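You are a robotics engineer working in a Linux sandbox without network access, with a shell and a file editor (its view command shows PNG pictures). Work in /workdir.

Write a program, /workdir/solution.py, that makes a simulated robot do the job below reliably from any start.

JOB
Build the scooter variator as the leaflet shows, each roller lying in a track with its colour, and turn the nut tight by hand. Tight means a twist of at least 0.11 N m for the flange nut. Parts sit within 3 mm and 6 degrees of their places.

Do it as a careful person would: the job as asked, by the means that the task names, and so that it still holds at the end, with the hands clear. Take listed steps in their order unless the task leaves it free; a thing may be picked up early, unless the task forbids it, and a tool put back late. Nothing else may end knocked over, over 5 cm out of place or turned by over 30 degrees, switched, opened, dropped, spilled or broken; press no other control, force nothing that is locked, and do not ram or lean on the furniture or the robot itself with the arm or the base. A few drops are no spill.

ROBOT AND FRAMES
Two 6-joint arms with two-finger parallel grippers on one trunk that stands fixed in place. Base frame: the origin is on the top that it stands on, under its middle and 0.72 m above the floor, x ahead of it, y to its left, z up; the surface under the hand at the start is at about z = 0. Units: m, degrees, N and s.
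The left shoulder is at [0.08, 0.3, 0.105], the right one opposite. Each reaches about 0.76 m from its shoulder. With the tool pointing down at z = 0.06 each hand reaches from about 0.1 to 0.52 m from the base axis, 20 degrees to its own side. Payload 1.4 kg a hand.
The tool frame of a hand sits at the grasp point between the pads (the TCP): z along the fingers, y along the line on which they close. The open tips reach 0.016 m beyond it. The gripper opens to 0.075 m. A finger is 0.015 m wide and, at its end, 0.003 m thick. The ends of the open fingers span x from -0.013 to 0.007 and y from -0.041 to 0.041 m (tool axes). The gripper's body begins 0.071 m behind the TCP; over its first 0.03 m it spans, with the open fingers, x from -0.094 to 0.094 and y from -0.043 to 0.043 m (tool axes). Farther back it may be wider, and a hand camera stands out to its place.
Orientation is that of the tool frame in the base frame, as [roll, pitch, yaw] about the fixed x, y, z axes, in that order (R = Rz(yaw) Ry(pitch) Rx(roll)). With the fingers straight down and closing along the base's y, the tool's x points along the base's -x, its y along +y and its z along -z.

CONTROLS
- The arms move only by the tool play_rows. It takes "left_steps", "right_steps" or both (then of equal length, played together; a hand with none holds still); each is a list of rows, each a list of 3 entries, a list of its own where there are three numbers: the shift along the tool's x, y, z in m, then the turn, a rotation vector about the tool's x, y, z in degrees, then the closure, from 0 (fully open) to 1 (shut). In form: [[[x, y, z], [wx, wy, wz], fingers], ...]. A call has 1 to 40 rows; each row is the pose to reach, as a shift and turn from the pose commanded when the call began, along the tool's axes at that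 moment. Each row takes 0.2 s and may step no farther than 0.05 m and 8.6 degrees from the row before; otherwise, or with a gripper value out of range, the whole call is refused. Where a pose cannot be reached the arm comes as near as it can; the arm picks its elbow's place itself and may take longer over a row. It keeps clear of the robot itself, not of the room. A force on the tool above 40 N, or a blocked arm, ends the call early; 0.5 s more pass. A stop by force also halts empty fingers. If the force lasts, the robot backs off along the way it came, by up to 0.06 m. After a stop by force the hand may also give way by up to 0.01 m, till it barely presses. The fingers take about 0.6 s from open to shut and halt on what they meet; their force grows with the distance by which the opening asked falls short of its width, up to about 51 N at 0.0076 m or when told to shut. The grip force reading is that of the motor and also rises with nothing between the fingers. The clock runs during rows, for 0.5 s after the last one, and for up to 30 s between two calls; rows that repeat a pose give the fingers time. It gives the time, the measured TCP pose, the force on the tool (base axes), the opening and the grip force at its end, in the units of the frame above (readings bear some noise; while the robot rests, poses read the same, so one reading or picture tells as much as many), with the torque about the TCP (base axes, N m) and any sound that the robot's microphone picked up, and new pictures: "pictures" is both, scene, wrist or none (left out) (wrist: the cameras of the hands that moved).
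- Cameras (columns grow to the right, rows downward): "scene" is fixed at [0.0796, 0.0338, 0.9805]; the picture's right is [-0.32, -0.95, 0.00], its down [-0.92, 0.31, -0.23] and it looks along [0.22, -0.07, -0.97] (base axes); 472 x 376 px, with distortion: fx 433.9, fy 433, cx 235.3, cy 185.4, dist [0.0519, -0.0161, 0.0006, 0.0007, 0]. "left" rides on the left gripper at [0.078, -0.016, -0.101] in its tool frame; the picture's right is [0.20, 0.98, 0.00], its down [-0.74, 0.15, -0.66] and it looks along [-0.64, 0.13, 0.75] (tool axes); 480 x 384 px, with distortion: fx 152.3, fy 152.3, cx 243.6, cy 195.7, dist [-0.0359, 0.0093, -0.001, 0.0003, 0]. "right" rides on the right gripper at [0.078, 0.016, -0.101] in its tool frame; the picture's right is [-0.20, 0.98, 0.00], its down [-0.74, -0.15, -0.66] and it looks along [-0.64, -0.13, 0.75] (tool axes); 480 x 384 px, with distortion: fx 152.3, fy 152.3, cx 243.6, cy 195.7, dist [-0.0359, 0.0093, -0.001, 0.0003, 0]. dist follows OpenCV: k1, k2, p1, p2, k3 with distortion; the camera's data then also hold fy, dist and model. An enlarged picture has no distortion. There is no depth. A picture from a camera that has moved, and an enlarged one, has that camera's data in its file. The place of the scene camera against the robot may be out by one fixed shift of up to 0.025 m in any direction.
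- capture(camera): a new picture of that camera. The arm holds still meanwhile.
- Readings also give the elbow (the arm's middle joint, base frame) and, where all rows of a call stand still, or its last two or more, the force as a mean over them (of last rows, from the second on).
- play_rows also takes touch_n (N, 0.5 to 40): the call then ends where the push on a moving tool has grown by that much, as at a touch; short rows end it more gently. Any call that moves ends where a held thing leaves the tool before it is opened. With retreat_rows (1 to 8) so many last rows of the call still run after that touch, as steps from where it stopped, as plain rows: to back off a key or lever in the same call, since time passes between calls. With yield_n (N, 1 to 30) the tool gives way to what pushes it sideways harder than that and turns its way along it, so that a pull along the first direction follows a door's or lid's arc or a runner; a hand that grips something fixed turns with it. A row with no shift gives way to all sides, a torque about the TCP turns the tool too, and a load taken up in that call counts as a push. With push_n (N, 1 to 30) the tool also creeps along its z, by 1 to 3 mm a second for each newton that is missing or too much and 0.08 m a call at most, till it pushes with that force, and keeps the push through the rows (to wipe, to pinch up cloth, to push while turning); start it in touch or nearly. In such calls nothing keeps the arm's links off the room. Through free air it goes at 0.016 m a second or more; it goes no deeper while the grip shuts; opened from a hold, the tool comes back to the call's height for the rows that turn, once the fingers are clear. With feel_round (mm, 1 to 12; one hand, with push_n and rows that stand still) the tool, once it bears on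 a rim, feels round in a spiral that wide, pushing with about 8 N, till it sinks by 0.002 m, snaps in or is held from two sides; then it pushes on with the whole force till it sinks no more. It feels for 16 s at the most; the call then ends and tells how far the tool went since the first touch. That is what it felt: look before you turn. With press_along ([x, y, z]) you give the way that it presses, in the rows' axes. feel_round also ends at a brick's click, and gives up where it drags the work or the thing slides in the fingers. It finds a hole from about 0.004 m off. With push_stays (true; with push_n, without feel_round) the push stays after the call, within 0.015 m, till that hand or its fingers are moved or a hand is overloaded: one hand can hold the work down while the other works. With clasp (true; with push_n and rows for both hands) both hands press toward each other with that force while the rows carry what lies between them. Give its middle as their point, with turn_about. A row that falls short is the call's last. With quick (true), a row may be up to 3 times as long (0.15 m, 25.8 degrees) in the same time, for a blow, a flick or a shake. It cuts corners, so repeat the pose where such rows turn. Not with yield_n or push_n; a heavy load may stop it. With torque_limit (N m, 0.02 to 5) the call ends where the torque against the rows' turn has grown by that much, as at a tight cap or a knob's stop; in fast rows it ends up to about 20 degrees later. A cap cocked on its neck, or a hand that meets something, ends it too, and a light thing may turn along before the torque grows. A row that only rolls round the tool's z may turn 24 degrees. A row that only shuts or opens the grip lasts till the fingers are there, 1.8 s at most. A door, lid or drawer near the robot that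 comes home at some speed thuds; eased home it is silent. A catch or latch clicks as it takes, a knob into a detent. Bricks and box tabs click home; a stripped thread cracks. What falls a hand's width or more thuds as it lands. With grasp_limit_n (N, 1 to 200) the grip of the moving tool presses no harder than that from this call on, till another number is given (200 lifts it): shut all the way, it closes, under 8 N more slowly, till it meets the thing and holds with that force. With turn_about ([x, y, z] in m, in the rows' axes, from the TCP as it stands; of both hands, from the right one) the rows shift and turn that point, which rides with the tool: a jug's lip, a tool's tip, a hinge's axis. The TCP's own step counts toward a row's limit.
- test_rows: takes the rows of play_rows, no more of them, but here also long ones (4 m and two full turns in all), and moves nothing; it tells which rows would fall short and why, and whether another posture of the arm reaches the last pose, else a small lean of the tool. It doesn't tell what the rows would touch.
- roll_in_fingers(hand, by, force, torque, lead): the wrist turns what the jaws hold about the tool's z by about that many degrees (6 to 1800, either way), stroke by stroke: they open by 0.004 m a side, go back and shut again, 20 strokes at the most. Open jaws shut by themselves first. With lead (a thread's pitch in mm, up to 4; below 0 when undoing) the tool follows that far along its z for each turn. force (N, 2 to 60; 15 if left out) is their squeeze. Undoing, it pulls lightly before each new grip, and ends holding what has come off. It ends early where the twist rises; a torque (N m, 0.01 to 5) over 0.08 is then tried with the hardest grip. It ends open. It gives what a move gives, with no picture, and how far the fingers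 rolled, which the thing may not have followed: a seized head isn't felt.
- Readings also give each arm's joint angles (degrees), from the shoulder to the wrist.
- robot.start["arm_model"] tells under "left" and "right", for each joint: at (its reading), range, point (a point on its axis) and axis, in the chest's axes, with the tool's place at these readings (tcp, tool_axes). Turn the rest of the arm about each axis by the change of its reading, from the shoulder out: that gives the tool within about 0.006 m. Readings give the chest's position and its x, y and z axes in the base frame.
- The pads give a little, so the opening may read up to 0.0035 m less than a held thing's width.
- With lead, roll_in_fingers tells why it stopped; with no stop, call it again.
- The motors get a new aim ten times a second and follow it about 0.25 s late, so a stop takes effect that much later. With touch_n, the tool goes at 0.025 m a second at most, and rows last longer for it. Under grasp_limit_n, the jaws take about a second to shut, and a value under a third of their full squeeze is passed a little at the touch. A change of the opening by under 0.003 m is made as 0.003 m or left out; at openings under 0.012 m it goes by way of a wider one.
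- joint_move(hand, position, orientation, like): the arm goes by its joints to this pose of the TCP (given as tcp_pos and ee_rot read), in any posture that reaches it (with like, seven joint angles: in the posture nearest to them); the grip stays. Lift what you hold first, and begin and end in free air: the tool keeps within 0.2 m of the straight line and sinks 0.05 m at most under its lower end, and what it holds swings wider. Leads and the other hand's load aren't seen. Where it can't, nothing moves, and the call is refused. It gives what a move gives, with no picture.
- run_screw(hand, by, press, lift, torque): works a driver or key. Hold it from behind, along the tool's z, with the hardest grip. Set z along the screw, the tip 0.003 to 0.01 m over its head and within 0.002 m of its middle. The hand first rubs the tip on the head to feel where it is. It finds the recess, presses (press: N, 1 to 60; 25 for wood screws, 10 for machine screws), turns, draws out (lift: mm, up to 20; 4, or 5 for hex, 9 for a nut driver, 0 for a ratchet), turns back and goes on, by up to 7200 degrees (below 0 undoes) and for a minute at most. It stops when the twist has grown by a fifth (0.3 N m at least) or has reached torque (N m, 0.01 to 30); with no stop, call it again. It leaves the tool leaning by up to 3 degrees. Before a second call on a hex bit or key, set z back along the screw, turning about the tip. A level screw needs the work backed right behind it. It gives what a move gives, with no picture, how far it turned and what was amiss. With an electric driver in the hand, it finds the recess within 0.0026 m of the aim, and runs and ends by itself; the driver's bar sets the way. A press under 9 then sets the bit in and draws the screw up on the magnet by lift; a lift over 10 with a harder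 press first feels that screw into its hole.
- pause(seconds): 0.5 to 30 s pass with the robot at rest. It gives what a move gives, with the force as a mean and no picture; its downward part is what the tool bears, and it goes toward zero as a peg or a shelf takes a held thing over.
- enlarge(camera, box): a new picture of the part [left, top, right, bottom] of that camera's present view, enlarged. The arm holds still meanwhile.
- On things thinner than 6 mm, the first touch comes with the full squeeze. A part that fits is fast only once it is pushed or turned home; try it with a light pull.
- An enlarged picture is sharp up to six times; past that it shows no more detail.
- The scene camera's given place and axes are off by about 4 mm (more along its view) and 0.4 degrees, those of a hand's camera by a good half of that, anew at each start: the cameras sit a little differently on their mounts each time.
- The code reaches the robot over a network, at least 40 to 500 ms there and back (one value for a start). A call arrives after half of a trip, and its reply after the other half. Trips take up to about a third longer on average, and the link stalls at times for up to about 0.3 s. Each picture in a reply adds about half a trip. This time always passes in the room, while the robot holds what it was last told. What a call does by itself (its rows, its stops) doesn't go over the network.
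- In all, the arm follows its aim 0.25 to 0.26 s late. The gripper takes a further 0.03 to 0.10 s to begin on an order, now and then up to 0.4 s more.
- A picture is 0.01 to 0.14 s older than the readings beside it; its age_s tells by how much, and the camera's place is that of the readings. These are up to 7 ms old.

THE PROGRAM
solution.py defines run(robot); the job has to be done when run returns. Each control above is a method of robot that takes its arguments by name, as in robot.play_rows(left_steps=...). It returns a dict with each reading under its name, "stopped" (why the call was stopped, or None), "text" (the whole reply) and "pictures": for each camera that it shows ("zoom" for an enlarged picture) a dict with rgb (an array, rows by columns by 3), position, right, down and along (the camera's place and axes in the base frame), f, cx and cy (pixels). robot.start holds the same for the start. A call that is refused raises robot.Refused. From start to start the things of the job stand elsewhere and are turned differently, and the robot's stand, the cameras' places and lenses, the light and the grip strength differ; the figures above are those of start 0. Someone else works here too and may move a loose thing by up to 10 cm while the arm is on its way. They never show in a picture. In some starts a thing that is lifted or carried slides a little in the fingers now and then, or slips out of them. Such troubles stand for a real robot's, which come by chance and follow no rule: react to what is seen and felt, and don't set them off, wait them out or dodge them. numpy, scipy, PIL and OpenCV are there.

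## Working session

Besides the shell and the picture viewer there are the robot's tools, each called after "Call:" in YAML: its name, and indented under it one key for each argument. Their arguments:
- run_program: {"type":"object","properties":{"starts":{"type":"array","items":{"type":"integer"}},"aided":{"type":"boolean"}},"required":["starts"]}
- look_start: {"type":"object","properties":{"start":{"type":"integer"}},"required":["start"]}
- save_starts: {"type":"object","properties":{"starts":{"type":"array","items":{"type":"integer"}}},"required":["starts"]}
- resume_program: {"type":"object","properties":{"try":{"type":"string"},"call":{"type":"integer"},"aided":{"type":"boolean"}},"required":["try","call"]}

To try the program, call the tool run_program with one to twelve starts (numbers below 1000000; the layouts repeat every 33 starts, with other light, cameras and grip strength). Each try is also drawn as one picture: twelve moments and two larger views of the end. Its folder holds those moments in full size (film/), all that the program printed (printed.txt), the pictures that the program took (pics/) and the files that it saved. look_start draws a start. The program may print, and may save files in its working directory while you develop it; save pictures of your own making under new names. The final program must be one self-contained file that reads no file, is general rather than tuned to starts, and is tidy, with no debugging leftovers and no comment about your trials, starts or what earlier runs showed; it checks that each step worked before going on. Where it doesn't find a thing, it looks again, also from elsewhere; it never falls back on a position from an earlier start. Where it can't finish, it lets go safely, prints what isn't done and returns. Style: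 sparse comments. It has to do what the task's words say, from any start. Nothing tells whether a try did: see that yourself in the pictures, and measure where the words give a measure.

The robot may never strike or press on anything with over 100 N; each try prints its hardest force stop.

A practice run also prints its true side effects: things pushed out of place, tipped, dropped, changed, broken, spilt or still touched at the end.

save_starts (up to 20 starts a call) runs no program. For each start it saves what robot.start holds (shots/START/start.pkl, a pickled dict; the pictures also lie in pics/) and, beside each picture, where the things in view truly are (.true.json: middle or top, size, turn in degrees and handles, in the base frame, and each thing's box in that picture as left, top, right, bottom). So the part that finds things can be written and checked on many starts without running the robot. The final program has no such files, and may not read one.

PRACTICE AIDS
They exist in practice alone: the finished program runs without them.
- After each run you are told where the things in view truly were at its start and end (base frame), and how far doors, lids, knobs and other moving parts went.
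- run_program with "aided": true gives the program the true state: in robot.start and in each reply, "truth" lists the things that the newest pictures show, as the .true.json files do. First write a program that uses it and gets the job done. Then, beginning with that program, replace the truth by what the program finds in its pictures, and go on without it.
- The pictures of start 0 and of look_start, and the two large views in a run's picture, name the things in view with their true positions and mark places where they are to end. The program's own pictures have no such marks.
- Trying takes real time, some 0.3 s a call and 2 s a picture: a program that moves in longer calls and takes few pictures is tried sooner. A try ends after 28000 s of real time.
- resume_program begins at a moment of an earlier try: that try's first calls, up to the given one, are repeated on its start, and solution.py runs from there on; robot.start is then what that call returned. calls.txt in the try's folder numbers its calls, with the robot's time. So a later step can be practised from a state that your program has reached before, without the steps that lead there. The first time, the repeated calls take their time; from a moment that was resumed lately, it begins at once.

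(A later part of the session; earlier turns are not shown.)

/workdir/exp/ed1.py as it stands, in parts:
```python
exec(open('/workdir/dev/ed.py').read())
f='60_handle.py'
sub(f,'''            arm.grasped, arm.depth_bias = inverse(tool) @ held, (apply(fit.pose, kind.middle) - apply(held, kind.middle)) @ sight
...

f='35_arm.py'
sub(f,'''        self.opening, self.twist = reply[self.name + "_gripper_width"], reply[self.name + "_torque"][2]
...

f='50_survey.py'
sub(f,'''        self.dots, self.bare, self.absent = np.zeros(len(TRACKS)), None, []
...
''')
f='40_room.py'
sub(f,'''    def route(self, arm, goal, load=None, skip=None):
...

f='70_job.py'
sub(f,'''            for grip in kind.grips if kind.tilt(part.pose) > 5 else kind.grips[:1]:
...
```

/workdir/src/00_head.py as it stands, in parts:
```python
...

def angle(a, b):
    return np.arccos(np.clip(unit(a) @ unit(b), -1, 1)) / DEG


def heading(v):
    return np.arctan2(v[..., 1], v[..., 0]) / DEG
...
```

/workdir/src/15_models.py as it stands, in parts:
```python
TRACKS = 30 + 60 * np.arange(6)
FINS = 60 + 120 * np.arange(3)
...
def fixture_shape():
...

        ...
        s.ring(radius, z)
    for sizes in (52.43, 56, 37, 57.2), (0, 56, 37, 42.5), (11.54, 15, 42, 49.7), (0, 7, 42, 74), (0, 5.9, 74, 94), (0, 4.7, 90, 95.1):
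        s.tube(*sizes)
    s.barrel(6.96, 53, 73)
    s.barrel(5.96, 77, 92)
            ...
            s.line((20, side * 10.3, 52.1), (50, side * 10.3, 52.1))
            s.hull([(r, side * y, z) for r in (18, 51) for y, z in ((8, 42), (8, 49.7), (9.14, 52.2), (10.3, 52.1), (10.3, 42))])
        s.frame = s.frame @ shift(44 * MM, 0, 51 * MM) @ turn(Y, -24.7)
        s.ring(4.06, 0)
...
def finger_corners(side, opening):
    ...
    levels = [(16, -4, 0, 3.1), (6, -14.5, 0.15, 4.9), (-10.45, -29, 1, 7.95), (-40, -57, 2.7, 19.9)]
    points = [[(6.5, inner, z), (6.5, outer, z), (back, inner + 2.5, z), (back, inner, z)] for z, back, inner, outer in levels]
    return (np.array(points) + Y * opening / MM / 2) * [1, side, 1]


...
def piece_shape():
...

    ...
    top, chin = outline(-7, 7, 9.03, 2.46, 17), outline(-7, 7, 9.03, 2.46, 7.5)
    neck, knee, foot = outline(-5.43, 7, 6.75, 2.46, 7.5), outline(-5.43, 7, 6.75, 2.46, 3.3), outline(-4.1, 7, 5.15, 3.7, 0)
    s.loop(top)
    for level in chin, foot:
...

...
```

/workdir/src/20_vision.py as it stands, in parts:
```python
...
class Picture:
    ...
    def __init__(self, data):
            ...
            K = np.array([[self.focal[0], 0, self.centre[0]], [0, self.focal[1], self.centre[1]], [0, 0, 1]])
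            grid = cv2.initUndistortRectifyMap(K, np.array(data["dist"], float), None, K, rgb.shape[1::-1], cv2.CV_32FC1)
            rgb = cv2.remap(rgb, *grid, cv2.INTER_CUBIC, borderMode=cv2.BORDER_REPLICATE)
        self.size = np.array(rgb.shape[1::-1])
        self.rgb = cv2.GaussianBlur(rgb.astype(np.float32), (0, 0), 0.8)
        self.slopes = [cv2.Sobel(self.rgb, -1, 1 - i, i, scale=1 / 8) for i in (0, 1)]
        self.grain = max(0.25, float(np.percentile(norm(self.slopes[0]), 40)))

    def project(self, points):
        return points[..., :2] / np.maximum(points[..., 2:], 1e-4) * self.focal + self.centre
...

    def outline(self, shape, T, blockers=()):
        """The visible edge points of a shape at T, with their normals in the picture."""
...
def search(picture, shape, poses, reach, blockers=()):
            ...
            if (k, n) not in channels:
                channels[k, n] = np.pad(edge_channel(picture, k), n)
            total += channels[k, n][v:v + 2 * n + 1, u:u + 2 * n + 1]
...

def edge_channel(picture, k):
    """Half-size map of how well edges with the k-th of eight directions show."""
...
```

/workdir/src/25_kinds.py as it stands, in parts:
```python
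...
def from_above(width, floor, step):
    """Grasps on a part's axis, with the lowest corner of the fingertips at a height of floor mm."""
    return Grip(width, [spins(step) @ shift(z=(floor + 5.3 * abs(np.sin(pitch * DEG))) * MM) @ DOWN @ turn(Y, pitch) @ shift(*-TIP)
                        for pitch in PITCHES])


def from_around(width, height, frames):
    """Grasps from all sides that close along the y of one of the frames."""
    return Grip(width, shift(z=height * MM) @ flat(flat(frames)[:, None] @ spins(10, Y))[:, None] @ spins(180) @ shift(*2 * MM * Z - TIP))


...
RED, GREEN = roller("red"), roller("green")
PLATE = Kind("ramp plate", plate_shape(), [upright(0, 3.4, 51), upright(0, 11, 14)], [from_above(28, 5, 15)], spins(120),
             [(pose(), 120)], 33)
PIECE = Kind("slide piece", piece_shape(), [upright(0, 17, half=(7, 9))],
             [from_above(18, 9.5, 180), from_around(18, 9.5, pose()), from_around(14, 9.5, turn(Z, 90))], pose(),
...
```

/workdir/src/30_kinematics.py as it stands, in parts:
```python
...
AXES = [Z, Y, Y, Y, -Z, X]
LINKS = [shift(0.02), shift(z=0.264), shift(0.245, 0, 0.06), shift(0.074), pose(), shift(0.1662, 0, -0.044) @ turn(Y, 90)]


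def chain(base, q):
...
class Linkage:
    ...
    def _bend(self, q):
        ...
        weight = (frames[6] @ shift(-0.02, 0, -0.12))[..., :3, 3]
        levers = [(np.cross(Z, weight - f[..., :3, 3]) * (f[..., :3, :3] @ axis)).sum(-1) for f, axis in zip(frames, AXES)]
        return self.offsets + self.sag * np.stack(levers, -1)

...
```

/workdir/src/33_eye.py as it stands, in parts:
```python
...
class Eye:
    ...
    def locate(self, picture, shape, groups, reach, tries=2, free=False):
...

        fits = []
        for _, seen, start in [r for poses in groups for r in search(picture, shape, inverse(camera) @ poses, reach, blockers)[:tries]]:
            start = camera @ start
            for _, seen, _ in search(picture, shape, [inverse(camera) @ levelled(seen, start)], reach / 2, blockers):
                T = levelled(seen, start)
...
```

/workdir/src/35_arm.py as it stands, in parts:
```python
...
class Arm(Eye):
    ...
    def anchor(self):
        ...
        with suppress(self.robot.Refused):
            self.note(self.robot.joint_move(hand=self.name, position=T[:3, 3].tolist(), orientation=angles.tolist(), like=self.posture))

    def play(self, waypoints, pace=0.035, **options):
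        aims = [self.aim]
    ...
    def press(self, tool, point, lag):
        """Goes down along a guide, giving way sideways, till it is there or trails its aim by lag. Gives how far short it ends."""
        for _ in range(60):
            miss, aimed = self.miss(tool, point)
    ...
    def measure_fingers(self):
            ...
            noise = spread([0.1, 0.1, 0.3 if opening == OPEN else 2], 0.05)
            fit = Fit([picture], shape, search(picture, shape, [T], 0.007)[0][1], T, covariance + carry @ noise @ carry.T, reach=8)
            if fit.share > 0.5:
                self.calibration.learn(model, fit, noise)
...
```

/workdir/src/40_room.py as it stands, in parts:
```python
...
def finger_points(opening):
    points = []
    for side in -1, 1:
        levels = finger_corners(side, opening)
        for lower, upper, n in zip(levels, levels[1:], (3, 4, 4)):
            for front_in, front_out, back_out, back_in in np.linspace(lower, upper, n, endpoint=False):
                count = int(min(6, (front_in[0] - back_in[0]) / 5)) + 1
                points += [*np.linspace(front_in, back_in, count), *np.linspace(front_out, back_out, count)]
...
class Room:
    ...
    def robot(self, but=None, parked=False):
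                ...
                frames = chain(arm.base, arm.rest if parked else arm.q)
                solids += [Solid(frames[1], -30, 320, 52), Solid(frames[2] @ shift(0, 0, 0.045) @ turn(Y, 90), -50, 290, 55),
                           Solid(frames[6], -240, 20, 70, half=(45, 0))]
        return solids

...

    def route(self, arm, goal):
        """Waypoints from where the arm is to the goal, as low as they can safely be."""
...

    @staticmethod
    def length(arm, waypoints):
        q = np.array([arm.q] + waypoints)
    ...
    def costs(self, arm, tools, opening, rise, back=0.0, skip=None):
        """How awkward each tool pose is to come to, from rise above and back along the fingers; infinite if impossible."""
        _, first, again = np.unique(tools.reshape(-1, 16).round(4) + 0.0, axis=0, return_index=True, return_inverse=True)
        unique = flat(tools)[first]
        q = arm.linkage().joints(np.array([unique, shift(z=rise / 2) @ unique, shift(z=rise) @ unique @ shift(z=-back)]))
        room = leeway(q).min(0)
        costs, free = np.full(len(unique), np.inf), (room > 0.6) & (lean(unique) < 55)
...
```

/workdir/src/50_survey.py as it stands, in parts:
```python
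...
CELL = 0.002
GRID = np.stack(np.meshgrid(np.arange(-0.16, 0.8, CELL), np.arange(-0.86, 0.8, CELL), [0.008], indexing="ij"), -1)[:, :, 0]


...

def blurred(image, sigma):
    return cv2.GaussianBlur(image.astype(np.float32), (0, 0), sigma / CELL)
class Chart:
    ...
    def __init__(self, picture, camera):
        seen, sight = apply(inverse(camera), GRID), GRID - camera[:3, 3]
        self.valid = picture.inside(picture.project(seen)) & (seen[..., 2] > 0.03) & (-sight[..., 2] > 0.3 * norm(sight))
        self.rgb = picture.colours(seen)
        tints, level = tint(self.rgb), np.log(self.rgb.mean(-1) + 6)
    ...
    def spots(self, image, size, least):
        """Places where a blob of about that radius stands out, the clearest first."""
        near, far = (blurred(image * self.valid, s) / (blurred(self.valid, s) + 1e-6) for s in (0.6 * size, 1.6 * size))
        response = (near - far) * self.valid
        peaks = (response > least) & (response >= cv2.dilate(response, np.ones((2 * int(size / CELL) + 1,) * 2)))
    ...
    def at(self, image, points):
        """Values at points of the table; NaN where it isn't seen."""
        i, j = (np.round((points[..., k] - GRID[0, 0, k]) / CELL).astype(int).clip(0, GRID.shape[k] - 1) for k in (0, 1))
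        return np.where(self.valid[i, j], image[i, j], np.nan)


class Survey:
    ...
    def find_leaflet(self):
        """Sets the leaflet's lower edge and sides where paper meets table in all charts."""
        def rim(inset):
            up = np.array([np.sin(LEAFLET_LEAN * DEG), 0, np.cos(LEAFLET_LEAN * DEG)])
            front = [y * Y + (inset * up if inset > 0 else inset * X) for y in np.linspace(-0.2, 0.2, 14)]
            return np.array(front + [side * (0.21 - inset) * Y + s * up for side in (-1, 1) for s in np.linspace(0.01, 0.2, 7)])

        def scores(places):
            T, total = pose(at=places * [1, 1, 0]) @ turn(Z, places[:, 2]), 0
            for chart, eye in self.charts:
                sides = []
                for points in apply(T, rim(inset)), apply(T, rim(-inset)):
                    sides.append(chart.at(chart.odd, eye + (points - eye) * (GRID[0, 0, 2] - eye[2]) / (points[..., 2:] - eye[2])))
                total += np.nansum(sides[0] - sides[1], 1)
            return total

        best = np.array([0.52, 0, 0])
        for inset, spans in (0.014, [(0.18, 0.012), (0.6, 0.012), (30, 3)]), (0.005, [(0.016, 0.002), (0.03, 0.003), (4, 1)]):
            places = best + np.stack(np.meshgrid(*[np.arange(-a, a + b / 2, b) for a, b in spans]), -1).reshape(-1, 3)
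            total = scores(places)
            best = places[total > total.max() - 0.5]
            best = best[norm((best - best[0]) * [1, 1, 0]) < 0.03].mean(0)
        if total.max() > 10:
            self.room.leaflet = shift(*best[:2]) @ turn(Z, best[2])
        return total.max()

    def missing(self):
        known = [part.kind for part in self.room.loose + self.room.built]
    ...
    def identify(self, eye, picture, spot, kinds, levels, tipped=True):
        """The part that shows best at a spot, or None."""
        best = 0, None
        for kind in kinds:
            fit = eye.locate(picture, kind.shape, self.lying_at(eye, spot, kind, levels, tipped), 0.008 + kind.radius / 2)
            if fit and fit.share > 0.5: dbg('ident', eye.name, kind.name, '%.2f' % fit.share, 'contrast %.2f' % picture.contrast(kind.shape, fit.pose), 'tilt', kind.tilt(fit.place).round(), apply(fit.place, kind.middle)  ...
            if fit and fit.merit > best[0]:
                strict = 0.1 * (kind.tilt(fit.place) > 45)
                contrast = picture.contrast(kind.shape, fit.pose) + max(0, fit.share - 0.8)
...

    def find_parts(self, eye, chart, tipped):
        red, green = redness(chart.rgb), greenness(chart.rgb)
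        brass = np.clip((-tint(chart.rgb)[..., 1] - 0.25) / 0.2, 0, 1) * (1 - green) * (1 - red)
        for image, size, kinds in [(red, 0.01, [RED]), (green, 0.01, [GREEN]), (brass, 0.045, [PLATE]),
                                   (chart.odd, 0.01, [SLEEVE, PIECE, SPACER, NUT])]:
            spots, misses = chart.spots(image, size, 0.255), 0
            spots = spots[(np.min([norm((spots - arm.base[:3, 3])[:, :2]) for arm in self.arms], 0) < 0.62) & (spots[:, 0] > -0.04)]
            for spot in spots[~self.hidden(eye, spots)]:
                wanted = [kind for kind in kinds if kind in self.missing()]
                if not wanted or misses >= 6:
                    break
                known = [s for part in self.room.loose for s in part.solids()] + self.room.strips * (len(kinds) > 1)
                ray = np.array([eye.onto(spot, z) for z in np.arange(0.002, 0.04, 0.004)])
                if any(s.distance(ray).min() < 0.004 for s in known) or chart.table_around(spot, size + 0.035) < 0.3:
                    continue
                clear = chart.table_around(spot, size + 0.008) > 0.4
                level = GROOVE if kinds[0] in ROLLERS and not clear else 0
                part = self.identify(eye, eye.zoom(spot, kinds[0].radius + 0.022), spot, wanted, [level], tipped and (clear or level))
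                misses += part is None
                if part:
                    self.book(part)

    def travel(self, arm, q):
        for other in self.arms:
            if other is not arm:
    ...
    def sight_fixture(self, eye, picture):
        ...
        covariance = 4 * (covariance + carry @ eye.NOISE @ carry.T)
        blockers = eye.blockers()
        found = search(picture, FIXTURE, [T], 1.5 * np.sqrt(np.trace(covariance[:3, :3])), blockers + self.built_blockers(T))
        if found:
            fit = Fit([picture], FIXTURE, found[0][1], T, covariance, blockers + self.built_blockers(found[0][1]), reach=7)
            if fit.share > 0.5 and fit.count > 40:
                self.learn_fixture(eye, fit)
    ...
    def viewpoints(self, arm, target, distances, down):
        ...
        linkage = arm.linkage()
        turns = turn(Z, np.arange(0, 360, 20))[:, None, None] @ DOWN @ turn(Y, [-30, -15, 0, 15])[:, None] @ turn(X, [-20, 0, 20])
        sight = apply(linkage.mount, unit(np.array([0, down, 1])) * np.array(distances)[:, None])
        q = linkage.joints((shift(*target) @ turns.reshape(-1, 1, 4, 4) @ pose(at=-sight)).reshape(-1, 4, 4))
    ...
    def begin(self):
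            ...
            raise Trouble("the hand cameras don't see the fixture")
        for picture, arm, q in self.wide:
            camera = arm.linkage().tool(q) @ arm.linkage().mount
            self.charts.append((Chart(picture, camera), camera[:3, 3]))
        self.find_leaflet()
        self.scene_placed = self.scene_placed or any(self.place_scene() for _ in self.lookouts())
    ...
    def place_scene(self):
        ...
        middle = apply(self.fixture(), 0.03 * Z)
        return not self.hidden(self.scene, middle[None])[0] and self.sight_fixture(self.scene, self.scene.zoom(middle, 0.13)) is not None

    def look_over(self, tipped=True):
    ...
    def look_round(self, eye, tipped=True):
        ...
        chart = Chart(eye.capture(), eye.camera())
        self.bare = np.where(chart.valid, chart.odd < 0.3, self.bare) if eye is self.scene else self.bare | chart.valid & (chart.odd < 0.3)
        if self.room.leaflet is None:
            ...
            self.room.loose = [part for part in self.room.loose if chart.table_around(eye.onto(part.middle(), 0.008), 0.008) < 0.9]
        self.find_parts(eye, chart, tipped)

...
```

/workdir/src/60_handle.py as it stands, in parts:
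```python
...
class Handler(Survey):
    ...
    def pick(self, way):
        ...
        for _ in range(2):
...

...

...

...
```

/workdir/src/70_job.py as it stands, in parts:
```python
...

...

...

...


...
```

```bash
cd /workdir && cat dev/ed.py && cat > /tmp/t1.py <<'EOF'
exec(open('dev/ed.py').read())
f = '15_models.py'
sub(f, '''    for sizes in (52.43, 56, 37, 57.2), (0, 56, 37, 42.5), (11.54, 15, 42, 49.7), (0, 7, 42, 74), (0, 5.9, 74, 94), (0, 4.7, 90, 95.1):
        s.tube(*sizes)
''', '''    for sizes in [(52.43, 56, 37, 57.2), (0, 56, 37, 42.5), (11.54, 15, 42, 49.7),
                  (0, 7, 42, 74), (0, 5.9, 74, 94), (0, 4.7, 90, 95.1)]:
        s.tube(*sizes)
''')
sub(f, '''            s.hull([(r, side * y, z) for r in (18, 51) for y, z in ((8, 42), (8, 49.7), (9.14, 52.2), (10.3, 52.1), (10.3, 42))])
''', '''            section = (8, 42), (8, 49.7), (9.14, 52.2), (10.3, 52.1), (10.3, 42)
            s.hull([(r, side * y, z) for r in (18, 51) for y, z in section])
''')
sub(f, '''        for side in -1, 1:
            s.line(*[(r, side * y, z) for r, y, z in ((42.03, 2, 51), (42.03, 2, 67.05), (52.63, 2, 67.05), (52.63, 2, 51))])
            s.line(*[(r, side * y, z) for r, y, z in ((42.03, 2, 67.05), (42.03, 0.68, 70.2), (52.63, 0.68, 70.2), (52.63, 2, 67.05))])
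        s.hull(rectangle(42.03, 52.63, 2, 42), rectangle(42.03, 52.63, 2, 67.05), rectangle(42.03, 52.63, 0.68, 70.2))
''', '''        inner, outer = 42.03, 52.63
        for y in -2, 2:
            s.line((inner, y, 51), (inner, y, 67.05), (outer, y, 67.05), (outer, y, 51))
            s.line((inner, y, 67.05), (inner, 0.34 * y, 70.2), (outer, 0.34 * y, 70.2), (outer, y, 67.05))
        s.hull(rectangle(inner, outer, 2, 42), rectangle(inner, outer, 2, 67.05), rectangle(inner, outer, 0.68, 70.2))
''')
sub(f, '''    points = [[(6.5, inner, z), (6.5, outer, z), (back, inner + 2.5, z), (back, inner, z)] for z, back, inner, outer in levels]
''', '''    points = [[(6.5, inner, z), (6.5, outer, z), (back, inner + 2.5, z), (back, inner, z)]
              for z, back, inner, outer in levels]
''')
sub(f, '''    neck, knee, foot = outline(-5.43, 7, 6.75, 2.46, 7.5), outline(-5.43, 7, 6.75, 2.46, 3.3), outline(-4.1, 7, 5.15, 3.7, 0)
''', '''    neck, knee = outline(-5.43, 7, 6.75, 2.46, 7.5), outline(-5.43, 7, 6.75, 2.46, 3.3)
    foot = outline(-4.1, 7, 5.15, 3.7, 0)
''')
sub(f, '''TRACKS = 30 + 60''', '''# ---------------------------------------------------------------- models, sizes in mm

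TRACKS = 30 + 60''')

f = '20_vision.py'
sub(f, '''            grid = cv2.initUndistortRectifyMap(K, np.array(data["dist"], float), None, K, rgb.shape[1::-1], cv2.CV_32FC1)
            rgb = cv2.remap(rgb, *grid, cv2.INTER_CUBIC, borderMode=cv2.BORDER_REPLICATE)
''', '''            dist = np.array(data["dist"], float)
            grid = cv2.initUndistortRectifyMap(K, dist, None, K, rgb.shape[1::-1], cv2.CV_32FC1)
            rgb = cv2.remap(rgb, *grid, cv2.INTER_CUBIC, borderMode=cv2.BORDER_REPLICATE)
''')
sub(f, '''        self.grain = max(0.25, float(np.percentile(norm(self.slopes[0]), 40)))
''', '''        self.grain = max(0.25, float(np.percentile(norm(self.slopes[0]), 40)))
        self.channels = {}
''')
sub(f, '''    def outline(self, shape, T, blockers=()):''', '''    def channel(self, k):
        """Half-size map of how well edges with the k-th of eight directions show."""
        if k not in self.channels:
            c, s = np.cos(k * np.pi / 8), np.sin(k * np.pi / 8)
            gx, gy = self.slopes
            clear = norm(gx * c + gy * s) - 1.5 * norm(gx * s - gy * c) - 1.5 * self.grain
            clear = np.clip(clear / (5 * self.grain), 0, 1).astype(np.float32)
            self.channels[k] = cv2.GaussianBlur(cv2.dilate(clear, np.ones((3, 3))), (0, 0), 1.5)[::2, ::2]
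        return self.channels[k]

    def outline(self, shape, T, blockers=()):''')
s = open('src/' + f).read()
s = s[:s.index('def edge_channel')].replace('edge_channel(picture, k)', 'picture.channel(k)')
open('src/' + f, 'w').write(s)

f = '25_kinds.py'
sub(f, '''    return Grip(width, [spins(step) @ shift(z=(floor + 5.3 * abs(np.sin(pitch * DEG))) * MM) @ DOWN @ turn(Y, pitch) @ shift(*-TIP)
                        for pitch in PITCHES])
''', '''    heights = (floor + 5.3 * np.abs(np.sin(PITCHES * DEG))) * MM
    holds = [spins(step) @ shift(z=z) @ DOWN @ turn(Y, pitch) @ shift(*-TIP) for z, pitch in zip(heights, PITCHES)]
    return Grip(width, holds)
''')
sub(f, '''    return Grip(width, shift(z=height * MM) @ flat(flat(frames)[:, None] @ spins(10, Y))[:, None] @ spins(180) @ shift(*2 * MM * Z - TIP))
''', '''    approaches = flat(flat(frames)[:, None] @ spins(10, Y))
    return Grip(width, shift(z=height * MM) @ approaches[:, None] @ spins(180) @ shift(*2 * MM * Z - TIP))
''')
sub(f, '''PLATE = Kind("ramp plate", plate_shape(), [upright(0, 3.4, 51), upright(0, 11, 14)], [from_above(28, 5, 15)], spins(120),
             [(pose(), 120)], 33)
''', '''PLATE = Kind("ramp plate", plate_shape(), [upright(0, 3.4, 51), upright(0, 11, 14)], [from_above(28, 5, 15)],
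             spins(120), [(pose(), 120)], 33)
''')

f = '30_kinematics.py'
sub(f, '''LINKS = [shift(0.02), shift(z=0.264), shift(0.245, 0, 0.06), shift(0.074), pose(), shift(0.1662, 0, -0.044) @ turn(Y, 90)]
''', '''LINKS = [shift(0.02), shift(z=0.264), shift(0.245, 0, 0.06), shift(0.074), pose(),
         shift(0.1662, 0, -0.044) @ turn(Y, 90)]
''')
sub(f, '''        levers = [(np.cross(Z, weight - f[..., :3, 3]) * (f[..., :3, :3] @ axis)).sum(-1) for f, axis in zip(frames, AXES)]
''', '''        levers = [(np.cross(Z, weight - frame[..., :3, 3]) * (frame[..., :3, :3] @ axis)).sum(-1)
                  for frame, axis in zip(frames, AXES)]
''')

f = '33_eye.py'
sub(f, '''        fits = []
        for _, seen, start in [r for poses in groups for r in search(picture, shape, inverse(camera) @ poses, reach, blockers)[:tries]]:
            start = camera @ start
''', '''        fits, found = [], []
        for poses in groups:
            found += search(picture, shape, inverse(camera) @ poses, reach, blockers)[:tries]
        for _, seen, start in found:
            start = camera @ start
''')

f = '35_arm.py'
sub(f, '''            self.note(self.robot.joint_move(hand=self.name, position=T[:3, 3].tolist(), orientation=angles.tolist(), like=self.posture))
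''', '''            self.note(self.robot.joint_move(hand=self.name, position=T[:3, 3].tolist(), orientation=angles.tolist(),
                                            like=self.posture))
''')
sub(f, '''        """Goes down along a guide, giving way sideways, till it is there or trails its aim by lag. Gives how far short it ends."""
''', '''        """Goes down a guide, giving way sideways, till it is there or lags that much. Gives how far short it ends."""
''')
sub(f, '''            fit = Fit([picture], shape, search(picture, shape, [T], 0.007)[0][1], T, covariance + carry @ noise @ carry.T, reach=8)
''', '''            start = search(picture, shape, [T], 0.007)[0][1]
            fit = Fit([picture], shape, start, T, covariance + carry @ noise @ carry.T, reach=8)
''')

f = '40_room.py'
sub(f, '''                solids += [Solid(frames[1], -30, 320, 52), Solid(frames[2] @ shift(0, 0, 0.045) @ turn(Y, 90), -50, 290, 55),
                           Solid(frames[6], -240, 20, 70, half=(45, 0))]
''', '''                solids += [Solid(frames[1], -30, 320, 52), Solid(frames[2] @ shift(z=0.045) @ turn(Y, 90), -50, 290, 55),
                           Solid(frames[6], -240, 20, 70, half=(45, 0))]
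'''.replace('''                solids += [Solid(frames[1], -30, 320, 52), Solid(frames[2] @ shift(z=0.045) @ turn(Y, 90), -50, 290, 55),
''', '''                forearm = frames[2] @ shift(z=0.045) @ turn(Y, 90)
                solids += [Solid(frames[1], -30, 320, 52), Solid(forearm, -50, 290, 55),
'''))
span(f, '''    def route(self, arm, goal):''', '''    @staticmethod
    def length''', '''    def spare(self, arm, waypoints):
        """By how much the arm keeps clearer on a route than it should; near the ends less is asked."""
        q = np.vstack([np.linspace(a, b, 2 + int((np.abs(b - a) * [1, 1, 1, 0.6, 0.6, 0.3]).max()))
                       for a, b in zip([arm.q] + waypoints, waypoints)])
        gaps = self.gaps(arm, q, max(arm.opening, OPEN * (1 - arm.closure)), arm.load).min(0)
        tips = apply(arm.linkage().tool(q), TIP[None])[:, 0]
        to_ends, end_gaps = tips[:, None] - tips[[0, -1]], gaps[[0, -1]]
        wanted = (np.minimum(0.7 * end_gaps, end_gaps.min()) + 0.25 * norm(to_ends)).min(1).clip(None, 0.016)
        hanging = max(0, apply(arm.load.pose, arm.load.kind.shape.points)[:, 2].max() - TIP[2]) if arm.load else 0
        lowest = tips[:, 2] - hanging
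        high = (lowest[[0, -1]] + norm(to_ends[..., :2])).min(1).clip(None, 0.045)
        return min((gaps - wanted).min(), (lowest - high + 0.003).min())

    def route(self, arm, goal):
        """Waypoints from where the arm is to the goal, as low as they can safely be."""
        lifts = [(self.raised(arm, arm.q, h), self.raised(arm, goal, h)) for h in (0.02, 0.04, 0.06, 0.085, 0.11, 0.15)]
        routes = [[goal]] + [[a, b, goal] for a, _ in lifts for _, b in lifts]
        for a, b in lifts + [(arm.q, goal)]:
            for posture in TUCKED:
                tuck = [np.r_[q[0], posture, 0, q[5]] for q in (a, b)]
                routes += [[a, (tuck[0] + tuck[1]) / 2, b, goal], [a, *tuck, b, goal]]
        best = -1, None
        for waypoints in sorted(routes, key=lambda w: self.length(arm, w)):
            spare = self.spare(arm, waypoints)
            if spare >= 0:
                return waypoints
            best = max(best, (spare, waypoints), key=lambda b: b[0])
        if best[0] < -0.008:
            raise Setback(f"the {arm.name} arm finds no clear way")
        return best[1]

''')
sub(f, '''        """How awkward each tool pose is to come to, from rise above and back along the fingers; infinite if impossible."""
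        _, first, again = np.unique(tools.reshape(-1, 16).round(4) + 0.0, axis=0, return_index=True, return_inverse=True)
        unique = flat(tools)[first]
        q = arm.linkage().joints(np.array([unique, shift(z=rise / 2) @ unique, shift(z=rise) @ unique @ shift(z=-back)]))
''', '''        """How awkward each tool pose is to reach from rise above and back along the fingers; infinite if impossible."""
        rounded = tools.reshape(-1, 16).round(4) + 0.0
        _, first, again = np.unique(rounded, axis=0, return_index=True, return_inverse=True)
        unique = flat(tools)[first]
        approach = np.array([unique, shift(z=rise / 2) @ unique, shift(z=rise) @ unique @ shift(z=-back)])
        q = arm.linkage().joints(approach)
''')
EOF
python /tmp/t1.py && grep -n 'def length' -B3 -A3 src/40_room.py
```

```text
def sub(p,a,b):
    p='/workdir/src/'+p; s=open(p).read(); assert s.count(a)==1,(p,s.count(a),a); open(p,'w').write(s.replace(a,b))
def span(p,a,b,new):
    """replace from marker a up to (not including) marker b"""
    p='/workdir/src/'+p; s=open(p).read(); i=s.index(a); j=s.index(b,i) if b else len(s); open(p,'w').write(s[:i]+new+s[j:])
140-        return best[1]
141-
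142-    @staticmethod
143:    def length(arm, waypoints):
144-        q = np.array([arm.q] + waypoints)
145-        return norm(np.diff(chain(pose(), q)[-1][:, :3, 3], axis=0)).sum() + 0.0005 * np.abs(np.diff(q, axis=0)).sum()
146-
```

```bash
cd /workdir && cat > /tmp/t2.py <<'EOF'
exec(open('dev/ed.py').read())
f = '50_survey.py'
sub(f, '''GRID = np.stack(np.meshgrid(np.arange(-0.16, 0.8, CELL), np.arange(-0.86, 0.8, CELL), [0.008], indexing="ij"), -1)[:, :, 0]
''', '''CHART_HEIGHT = 0.008
GRID = np.insert(np.mgrid[-0.16:0.8:CELL, -0.86:0.8:CELL].transpose(1, 2, 0), 2, CHART_HEIGHT, -1)
''')
sub(f, '''        seen, sight = apply(inverse(camera), GRID), GRID - camera[:3, 3]
        self.valid = picture.inside(picture.project(seen)) & (seen[..., 2] > 0.03) & (-sight[..., 2] > 0.3 * norm(sight))
''', '''        self.eye = camera[:3, 3]
        seen, steep = apply(inverse(camera), GRID), unit(self.eye - GRID)[..., 2] > 0.3
        self.valid = picture.inside(picture.project(seen)) & (seen[..., 2] > 0.03) & steep
''')
sub(f, '''def blurred(image''', '''def brassiness(rgb):
    return np.clip((-tint(rgb)[..., 1] - 0.25) / 0.2, 0, 1) * (1 - greenness(rgb)) * (1 - redness(rgb))


def blurred(image''')
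sub(f, '''        near, far = (blurred(image * self.valid, s) / (blurred(self.valid, s) + 1e-6) for s in (0.6 * size, 1.6 * size))
''', '''        near, far = (blurred(image * self.valid, k * size) / (blurred(self.valid, k * size) + 1e-6) for k in (0.6, 1.6))
''')
sub(f, '''        """Values at points of the table; NaN where it isn't seen."""
        i, j = (np.round((points[..., k] - GRID[0, 0, k]) / CELL).astype(int).clip(0, GRID.shape[k] - 1) for k in (0, 1))
        return np.where(self.valid[i, j], image[i, j], np.nan)
''', '''        """Values where the camera sees these points; NaN where it doesn't."""
        points = self.eye + (points - self.eye) * (CHART_HEIGHT - self.eye[2]) / (points[..., 2:] - self.eye[2])
        cells = np.round((points - GRID[0, 0]) / CELL).astype(int)
        i, j = (cells[..., k].clip(0, GRID.shape[k] - 1) for k in (0, 1))
        return np.where(self.valid[i, j], image[i, j], np.nan)
''')
span(f, '''        def rim(inset):''', '''    def missing(self):''', '''        def rim(inset):
            up = turn(Y, LEAFLET_LEAN)[:3, 2]
            front = [y * Y + inset * (up if inset > 0 else X) for y in np.linspace(-0.2, 0.2, 14)]
            sides = [side * (0.21 - inset) * Y + s * up for side in (-1, 1) for s in np.linspace(0.01, 0.2, 7)]
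            return np.array(front + sides)

        def scores(places, inset):
            T = pose(at=places * [1, 1, 0]) @ turn(Z, places[:, 2])
            paper, table = apply(T, rim(inset)), apply(T, rim(-inset))
            return sum(np.nansum(chart.at(chart.odd, paper) - chart.at(chart.odd, table), 1) for chart in self.charts)

        best = np.array([0.52, 0, 0])
        coarse, fine = [(0.18, 0.012), (0.6, 0.012), (30, 3)], [(0.016, 0.002), (0.03, 0.003), (4, 1)]
        for inset, spans in (0.014, coarse), (0.005, fine):
            places = best + np.stack(np.meshgrid(*[np.arange(-a, a + b / 2, b) for a, b in spans]), -1).reshape(-1, 3)
            total = scores(places, inset)
            best = places[total > total.max() - 0.5]
            best = best[norm((best - best[0]) * [1, 1, 0]) < 0.03].mean(0)
        if total.max() > 10:
            self.room.leaflet = shift(*best[:2]) @ turn(Z, best[2])

''')
span(f, '''        best = 0, None
        for kind in kinds:''', '''            if fit and fit.merit > best[0]:''', '''        best = 0, None
        for kind in kinds:
            lies = self.lying_at(eye, spot, kind, levels, tipped)
            fit = eye.locate(picture, kind.shape, lies, 0.008 + kind.radius / 2)
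            if fit and fit.share > 0.5: dbg('ident', eye.name, kind.name, '%.2f' % fit.share, 'contrast %.2f' % picture.contrast(kind.shape, fit.pose), 'tilt', kind.tilt(fit.place).round(), apply(fit.place, kind.middle) * 1e3)
''')
span(f, '''    def find_parts(self''', '''    def travel(self''', '''    def find_parts(self, eye, chart, tipped):
        for image, size, kinds in [(redness(chart.rgb), 0.01, [RED]), (greenness(chart.rgb), 0.01, [GREEN]),
                                   (brassiness(chart.rgb), 0.045, [PLATE]),
                                   (chart.odd, 0.01, [SLEEVE, PIECE, SPACER, NUT])]:
            spots, misses = chart.spots(image, size, 0.255), 0
            distances = np.min([norm((spots - arm.base[:3, 3])[:, :2]) for arm in self.arms], 0)
            spots = spots[(distances < 0.62) & (spots[:, 0] > -0.04)]
            for spot in spots[~self.hidden(eye, spots)]:
                wanted = [kind for kind in kinds if kind in self.missing()]
                if not wanted or misses >= 6:
                    break
                known = [s for part in self.room.loose for s in part.solids()] + self.room.strips * (len(kinds) > 1)
                ray = np.array([eye.onto(spot, z) for z in np.arange(0.002, 0.04, 0.004)])
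                if any(s.distance(ray).min() < 0.004 for s in known) or chart.table_around(spot, size + 0.035) < 0.3:
                    continue
                clear = chart.table_around(spot, size + 0.008) > 0.4
                level = GROOVE if kinds[0] in ROLLERS and not clear else 0
                picture = eye.zoom(spot, kinds[0].radius + 0.022)
                part = self.identify(eye, picture, spot, wanted, [level], tipped and (clear or level))
                misses += part is None
                if part:
                    self.book(part)

''')
sub(f, '''        blockers = eye.blockers()
        found = search(picture, FIXTURE, [T], 1.5 * np.sqrt(np.trace(covariance[:3, :3])), blockers + self.built_blockers(T))
        if found:
            fit = Fit([picture], FIXTURE, found[0][1], T, covariance, blockers + self.built_blockers(found[0][1]), reach=7)
''', '''        blockers, reach = eye.blockers(), 1.5 * np.sqrt(np.trace(covariance[:3, :3]))
        for _, start, _ in search(picture, FIXTURE, [T], reach, blockers + self.built_blockers(T)):
            fit = Fit([picture], FIXTURE, start, T, covariance, blockers + self.built_blockers(start), reach=7)
''')
sub(f, '''        turns = turn(Z, np.arange(0, 360, 20))[:, None, None] @ DOWN @ turn(Y, [-30, -15, 0, 15])[:, None] @ turn(X, [-20, 0, 20])
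''', '''        turns = spins(20)[:, None, None] @ DOWN @ turn(Y, [-30, -15, 0, 15])[:, None] @ turn(X, [-20, 0, 20])
''')
sub(f, '''        for picture, arm, q in self.wide:
            camera = arm.linkage().tool(q) @ arm.linkage().mount
            self.charts.append((Chart(picture, camera), camera[:3, 3]))
''', '''        self.charts = [Chart(picture, arm.linkage().tool(q) @ arm.linkage().mount) for picture, arm, q in self.wide]
''')
sub(f, '''        return not self.hidden(self.scene, middle[None])[0] and self.sight_fixture(self.scene, self.scene.zoom(middle, 0.13)) is not None
''', '''        if self.hidden(self.scene, middle[None])[0]:
            return False
        return self.sight_fixture(self.scene, self.scene.zoom(middle, 0.13)) is not None
''')
span(f, '''        self.bare = np.where(chart.valid''', '''        self.find_parts(eye, chart, tipped)''', '''        bare = chart.valid & (chart.odd < 0.3)
        if eye is self.scene:
            self.bare = np.where(chart.valid, bare, self.bare)
            self.room.loose = [part for part in self.room.loose if chart.table_around(part.middle(), 0.008) < 0.9]
        else:
            self.bare |= bare
        if self.room.leaflet is None:
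            self.charts.append(chart)
            self.find_leaflet()
''')
s = open('src/' + f).read().lstrip('\n'); open('src/' + f, 'w').write('\n\n' + s)

f = '60_handle.py'
sub(f, '''            if not self.sight_part(arm, part) or np.isinf(self.table_costs(arm, (part.pose @ hold)[None], way.width, part)[0]):
                return False
            tool = part.pose @ hold
''', '''            if not self.sight_part(arm, part):
                return False
            tool = part.pose @ hold
            if np.isinf(self.table_costs(arm, tool[None], way.width, part)[0]):
                return False
''')
span(f, '''    def sight_load(self, arm):''', '''    def release(self''', '''    def fit_load(self, arm, covariance):
        """The fit of the held part in a new picture; None where the fixture hides too much of it."""
        kind, tool = arm.load.kind, inverse(arm.linkage().mount)
        picture = arm.zoom(apply(arm.tool() @ arm.load.pose, kind.middle), kind.radius + 0.008)
        blockers, expected = arm.blockers()[:1], tool @ arm.load.pose
        whole = len(picture.outline(kind.shape, expected, blockers)[0])
        blockers.append((FIXTURE, inverse(arm.camera()) @ self.fixture(), 1 * MM))
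        if len(picture.outline(kind.shape, expected, blockers)[0]) < 0.7 * whole:
            dbg('load hidden')
            return None
        starts = tool @ PINCH @ turn(Y, np.arange(-24, 25, 6)) @ inverse(PINCH) @ arm.load.pose
        starts = [expected] + [T for _, T, _ in search(picture, kind.shape, starts, 0.008, blockers)[:2]]
        fits = [Fit([picture], kind.shape, T, expected, covariance, blockers, 8) for T in starts]
        fit = max(fits, key=lambda f: f.merit + 5 * (f is fits[0]))
        if fit.share < 0.45:
            raise Setback(f"the {kind.name} can't be made out in the fingers")
        return fit

    def sight_load(self, arm):
        """Measures how the part sits in the fingers, and whether it has slid since it was first seen there."""
        kind, mount = arm.load.kind, arm.linkage().mount
        carry = adjoint(inverse(arm.grasped) @ PINCH)
        spin = spread(0, [0, 0, 4 * (kind in (SLEEVE, PLATE, SPACER))])
        tight = carry @ spread([1, 0.2, 0.8], [0.3, 1.5, 0.3]) @ carry.T + spin
        slack = carry @ spread([4, 0.2, 4], [0.3, 12, 0.3]) @ carry.T + spin
        fit = self.fit_load(arm, slack)
        if fit is None:
            return
        dbg('load', kind.name, round(fit.share, 2), fit.count, 'raw', mmdeg(between(PINCH, mount @ fit.pose @ inverse(arm.grasped) @ PINCH)), 'w %.1f' % (arm.opening * 1e3))
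        prior = inverse(mount) @ arm.grasped
        sight = unit(apply(prior, kind.middle))
        if arm.depth_bias is None:
            held = fit.fused(prior, tight, kind.radius)
            if fit.share > 0.7:
                arm.grasped = mount @ held
                arm.depth_bias = np.clip(apply(fit.pose - held, kind.middle) @ sight, -2.5 * MM, 2.5 * MM)
        else:
            fit.pose = shift(*-arm.depth_bias * sight) @ fit.pose
            held = fit.fused(prior, slack, kind.radius)
            if norm(np.cross(apply(held - prior, kind.shape.points), sight)).mean() > 1 * MM:
                dbg('SLID', kind.name, mmdeg(between(PINCH, mount @ held @ inverse(arm.grasped) @ PINCH)))
                arm.grasped = mount @ held
            else:
                held = fit.fused(prior, tight, kind.radius)
        arm.load.pose = mount @ held

''')
sub(f, '''        wide = cv2.erode(self.bare.astype(np.uint8), cv2.getStructuringElement(cv2.MORPH_ELLIPSE, (size, size)))
        spots = GRID[::15, ::15][wide[::15, ::15] > 0]
        gaps = np.min([solid.distance(spots) for solid in self.room.robot(parked=True) + self.room.things(skip=part)], 0)
''', '''        wide = cv2.erode(self.bare.astype(np.uint8), cv2.getStructuringElement(cv2.MORPH_ELLIPSE, (size, size)))
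        spots = GRID[::15, ::15][wide[::15, ::15] > 0]
        solids = self.room.robot(parked=True) + self.room.things(skip=part)
        gaps = np.min([solid.distance(spots) for solid in solids], 0)
''')
sub(f, '''                totals = costs[i, j] + self.table_costs(arm, places @ holds[j], width, part) + 3 * norm(places[:, :3, 3] - part.middle())
                ways += [Way(cost, arm, part, width, holds[j], place) for cost, place in zip(totals, places) if np.isfinite(cost)]
        return ways
''', '''                totals = costs[i, j] + self.table_costs(arm, places @ holds[j], width, part)
                totals += 3 * norm(places[:, :3, 3] - part.middle())
                ways += [Way(cost, arm, part, width, holds[j], place) for cost, place in zip(totals, places)]
        return [way for way in ways if np.isfinite(way.cost)]
''')

f = '70_job.py'
sub(f, '''        order = np.argsort(-self.dots)
        return self.vacant(kind, TRACK_SEATS[order[:3]] if kind is RED else TRACK_SEATS[order[3:]] if kind is GREEN else SEATS[kind])
''', '''        if kind not in ROLLERS:
            return self.vacant(kind, SEATS[kind])
        reddest = TRACK_SEATS[np.argsort(-self.dots)]
        return self.vacant(kind, reddest[:3] if kind is RED else reddest[3:])
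''')
sub(f, '''        costs = np.array([onward[arm] + self.table_costs(arm, part.pose @ grip.holds, grip.width, part) for arm in self.arms])
''', '''        tools = part.pose @ grip.holds
        costs = np.array([onward[arm] + self.table_costs(arm, tools, grip.width, part) for arm in self.arms])
''')
sub(f, '''    def direct(self, part, onward):
''', '''    def direct(self, part, onward):
        """The best way straight to a seat; onward gives each arm's costs at the seat by grasp."""
''')
sub(f, '''        dbg('plan', kind.name, '%.1f' % way.cost, way.arm.name, 'lean', lean(way.part.pose @ way.hold).round(), 'tilt', kind.tilt(way.part.pose).round(),
            *(''', '''        dbg('plan', kind.name, '%.1f' % way.cost, way.arm.name, 'lean', lean(way.part.pose @ way.hold).round(), 'tilt', kind.tilt(way.part.pose).round(), *(''')
sub(f, '''        """Brings the held part just over the mouth of its seat, that far off along the view. Gives the tool's pose in the seat."""
''', '''        """Brings the held part just over its seat, bias off along the view. Gives the tool's pose in the seat."""
''')
sub(f, '''            if attempt and norm(miss[:2]) < 0.7 * MM and norm(between(above, arm.tool())[3:]) < 1.5 * DEG:
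''', '''            if attempt and norm(miss[:2]) < 0.7 * MM and norm(between(above, arm.tool())[3:]) < 1.5 * DEG:
''')
sub(f, '''        self.travel(arm, arm.linkage().joints(shift(z=kind.drop + kind.rise) @ self.fixture() @ seat @ inverse(arm.load.pose)))
''', '''        over = shift(z=kind.drop + kind.rise)
        self.travel(arm, arm.linkage().joints(over @ self.fixture() @ seat @ inverse(arm.load.pose)))
''')
sub(f, '''            arm.glide(shift(z=kind.drop + kind.rise) @ tool)
''', '''            arm.glide(over @ tool)
''')
sub(f, '''        fits = [Fit([picture], kind.shape, T, T, doubt, blockers) for _, _, T in search(picture, kind.shape, seen @ starts, 0.001, blockers)[:3]]
        fit = max(fits, key=lambda f: f.merit, default=None)
''', '''        found = search(picture, kind.shape, seen @ starts, 0.001, blockers)[:3]
        fits = [Fit([picture], kind.shape, T, T, doubt, blockers) for _, _, T in found]
        fit = max(fits, key=lambda f: f.merit, default=None)
''')
sub(f, '''            shows = (redness if kind is RED else greenness)(picture.colours(apply(fit.pose, polygon(0.005, 12, 0)))).mean() > 0.25
''', '''            rgb = picture.colours(apply(fit.pose, polygon(0.005, 12, 0)))
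            shows = (redness if kind is RED else greenness)(rgb).mean() > 0.25
''')
sub(f, '''            best = (norm(places[:, None] - taken).min(1).clip(0, 0.15) - np.abs(norm((places - middle)[:, :2]) - 0.1)).argmax()
''', '''            novelty = norm(places[:, None] - taken).min(1).clip(0, 0.15)
            best = (novelty - np.abs(norm((places - middle)[:, :2]) - 0.1)).argmax()
''')
sub(f, '''                    if own and off[2] < (4 if kind is NUT else 2.2) * MM and norm(off[:2]) < 4 * MM and kind.tilt(T) < 6:
''', '''                    down = off[2] < (4 if kind is NUT else 2.2) * MM
                    if own and down and norm(off[:2]) < 4 * MM and kind.tilt(T) < 6:
''')
sub(f, '''                costs = (self.room.costs(arm, tools, 0.03, 0.015, skip=self.room.built[-1]) + lean(tools) / 25).max(1) + 120 / sweep
''', '''                costs = self.room.costs(arm, tools, 0.03, 0.015, skip=self.room.built[-1]) + lean(tools) / 25
                costs = costs.max(1) + 120 / sweep
''')
sub(f, '''        return [f"fit {count - built.count(kind)} x {kind.name}" for kind, count in STOCK.items() if built.count(kind) < count]
''', '''        left = {kind.name: count - built.count(kind) for kind, count in STOCK.items()}
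        return [f"fit {count} x {name}" for name, count in left.items() if count] + ["tighten the nut"]
''')
sub(f, '''", ".join(builder.undone() + ["tighten the nut"]))''', '''", ".join(builder.undone()))''')
EOF
python /tmp/t2.py; grep -n '.\{121,\}' src/*.py | grep -v 'dbg('; grep -n 'charts\|GRID\[0, 0' src/*.py; python - <<'EOF'
import numpy as np
CELL=.002
A = np.stack(np.meshgrid(np.arange(-0.16, 0.8, CELL), np.arange(-0.86, 0.8, CELL), [0.008], indexing="ij"), -1)[:, :, 0]
B = np.insert(np.mgrid[-0.16:0.8:CELL, -0.86:0.8:CELL].transpose(1, 2, 0), 2, 0.008, -1)
print(A.shape,B.shape,abs(A-B).max(), B.flags['C_CONTIGUOUS'])
EOF
```

```text
src/50_survey.py:63:        cells = np.round((points - GRID[0, 0]) / CELL).astype(int)
src/50_survey.py:76:        self.room, self.first_fixture, self.charts, self.wide = Room(self.arms), None, [], []
src/50_survey.py:112:        """Sets the leaflet's lower edge and sides where paper meets table in all charts."""
src/50_survey.py:122:            return sum(np.nansum(chart.at(chart.odd, paper) - chart.at(chart.odd, table), 1) for chart in self.charts)
src/50_survey.py:285:        self.charts = [Chart(picture, arm.linkage().tool(q) @ arm.linkage().mount) for picture, arm, q in self.wide]
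src/50_survey.py:312:            self.charts.append(chart)
(480, 830, 3) (480, 830, 3) 1.3322676295501878e-15 True
```

```bash
cd /workdir && cat > dev/clean.py <<'EOF'
"""Builds the final file from src without the development lines, and checks it."""
import ast, glob, re, sys, builtins, symtable
parts = [open(p).read().strip('\n') for p in sorted(glob.glob('/workdir/src/*.py'))]
text = '\n\n\n'.join(parts) + '\n'
def isdbg(n): return isinstance(n, ast.Expr) and isinstance(n.value, ast.Call) and getattr(n.value.func, 'id', '') in ('dbg', 'checkpoint')
drop = set()
for n in ast.walk(ast.parse(text)):
    if isdbg(n) or isinstance(n, ast.If) and not n.orelse and all(map(isdbg, n.body)):
        drop |= set(range(n.lineno, n.end_lineno + 1))
text = ''.join(l for i, l in enumerate(text.splitlines(True), 1) if i not in drop)
tree = ast.parse(text)
assert not re.search(r'dbg|checkpoint|mmdeg|NCALL|\bopen\(|truth', text)
assert '\n\n\n\n' not in text
for i, l in enumerate(text.splitlines(), 1):
    if len(l) > 120 or l != l.rstrip(): print('style', i, l)
top = symtable.symtable(text, 'x', 'exec')
defined = {s.get_name() for s in top.get_symbols() if s.is_assigned() or s.is_imported() or s.is_namespace()}
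used = {n.id for n in ast.walk(tree) if isinstance(n, ast.Name) and isinstance(n.ctx, ast.Load)}
print('unused globals', defined - used - {'run'})
def walk(t):
    for s in t.get_symbols():
        if s.is_global() and s.get_name() not in defined and not hasattr(builtins, s.get_name()): print('undefined', t.get_name(), s.get_name())
    for c in t.get_children(): walk(c)
walk(top)
attrs = {n.attr for n in ast.walk(tree) if isinstance(n, ast.Attribute) and isinstance(n.ctx, ast.Load)}
for n in ast.walk(tree):
    if isinstance(n, ast.FunctionDef):
        loads = {m.id for m in ast.walk(n) if isinstance(m, ast.Name) and isinstance(m.ctx, ast.Load)}
        stores = {m.id for m in ast.walk(n) if isinstance(m, ast.Name) and isinstance(m.ctx, ast.Store)} | {a.arg for a in n.args.args}
        if stores - loads - {'_', 'self'}: print('unused locals', n.name, stores - loads - {'_', 'self'})
        if n.name not in used | attrs | {'run', '__init__'}: print('unused function', n.name)
print('unused attributes', {n.attr for n in ast.walk(tree) if isinstance(n, ast.Attribute) and isinstance(n.ctx, ast.Store)} - attrs)
open(sys.argv[1] if len(sys.argv) > 1 else '/workdir/solution.py', 'w').write(text)
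print(len(text.splitlines()), 'lines')
EOF
python dev/clean.py /tmp/clean.py; cat dev/offline.py | head -60
```

```text
unused globals {'angle'}
unused function angle
unused attributes set()
1935 lines
exec(open('/workdir/dev/lib.py').read())
import time
def dbg(*a): pass
NAMES={'long steel sleeve':SLEEVE,'red roller':RED,'green roller':GREEN,'notched ramp plate':PLATE,'white slide piece':PIECE,'short black spacer':SPACER,'flange nut':NUT}
class R: pass
def truth(s):
    out={}
    for f in glob.glob(f'/workdir/shots/{s}/pics/*.true.json'):
        for t in json.load(open(f))['things']: out[(t['name'],tuple(t['centre']))]=t
    return list(out.values())
if __name__=='__main__':
    for s in range(33): print(s,len([t for t in truth(s) if t['name'] in NAMES]),end='; ')
```

```bash
cd /workdir && python - <<'EOF'
exec(open('dev/ed.py').read())
sub('00_head.py', '''def angle(a, b):
    return np.arccos(np.clip(unit(a) @ unit(b), -1, 1)) / DEG


''', '')
EOF
python dev/clean.py
```

```text
unused globals set()
unused attributes set()
1931 lines
```

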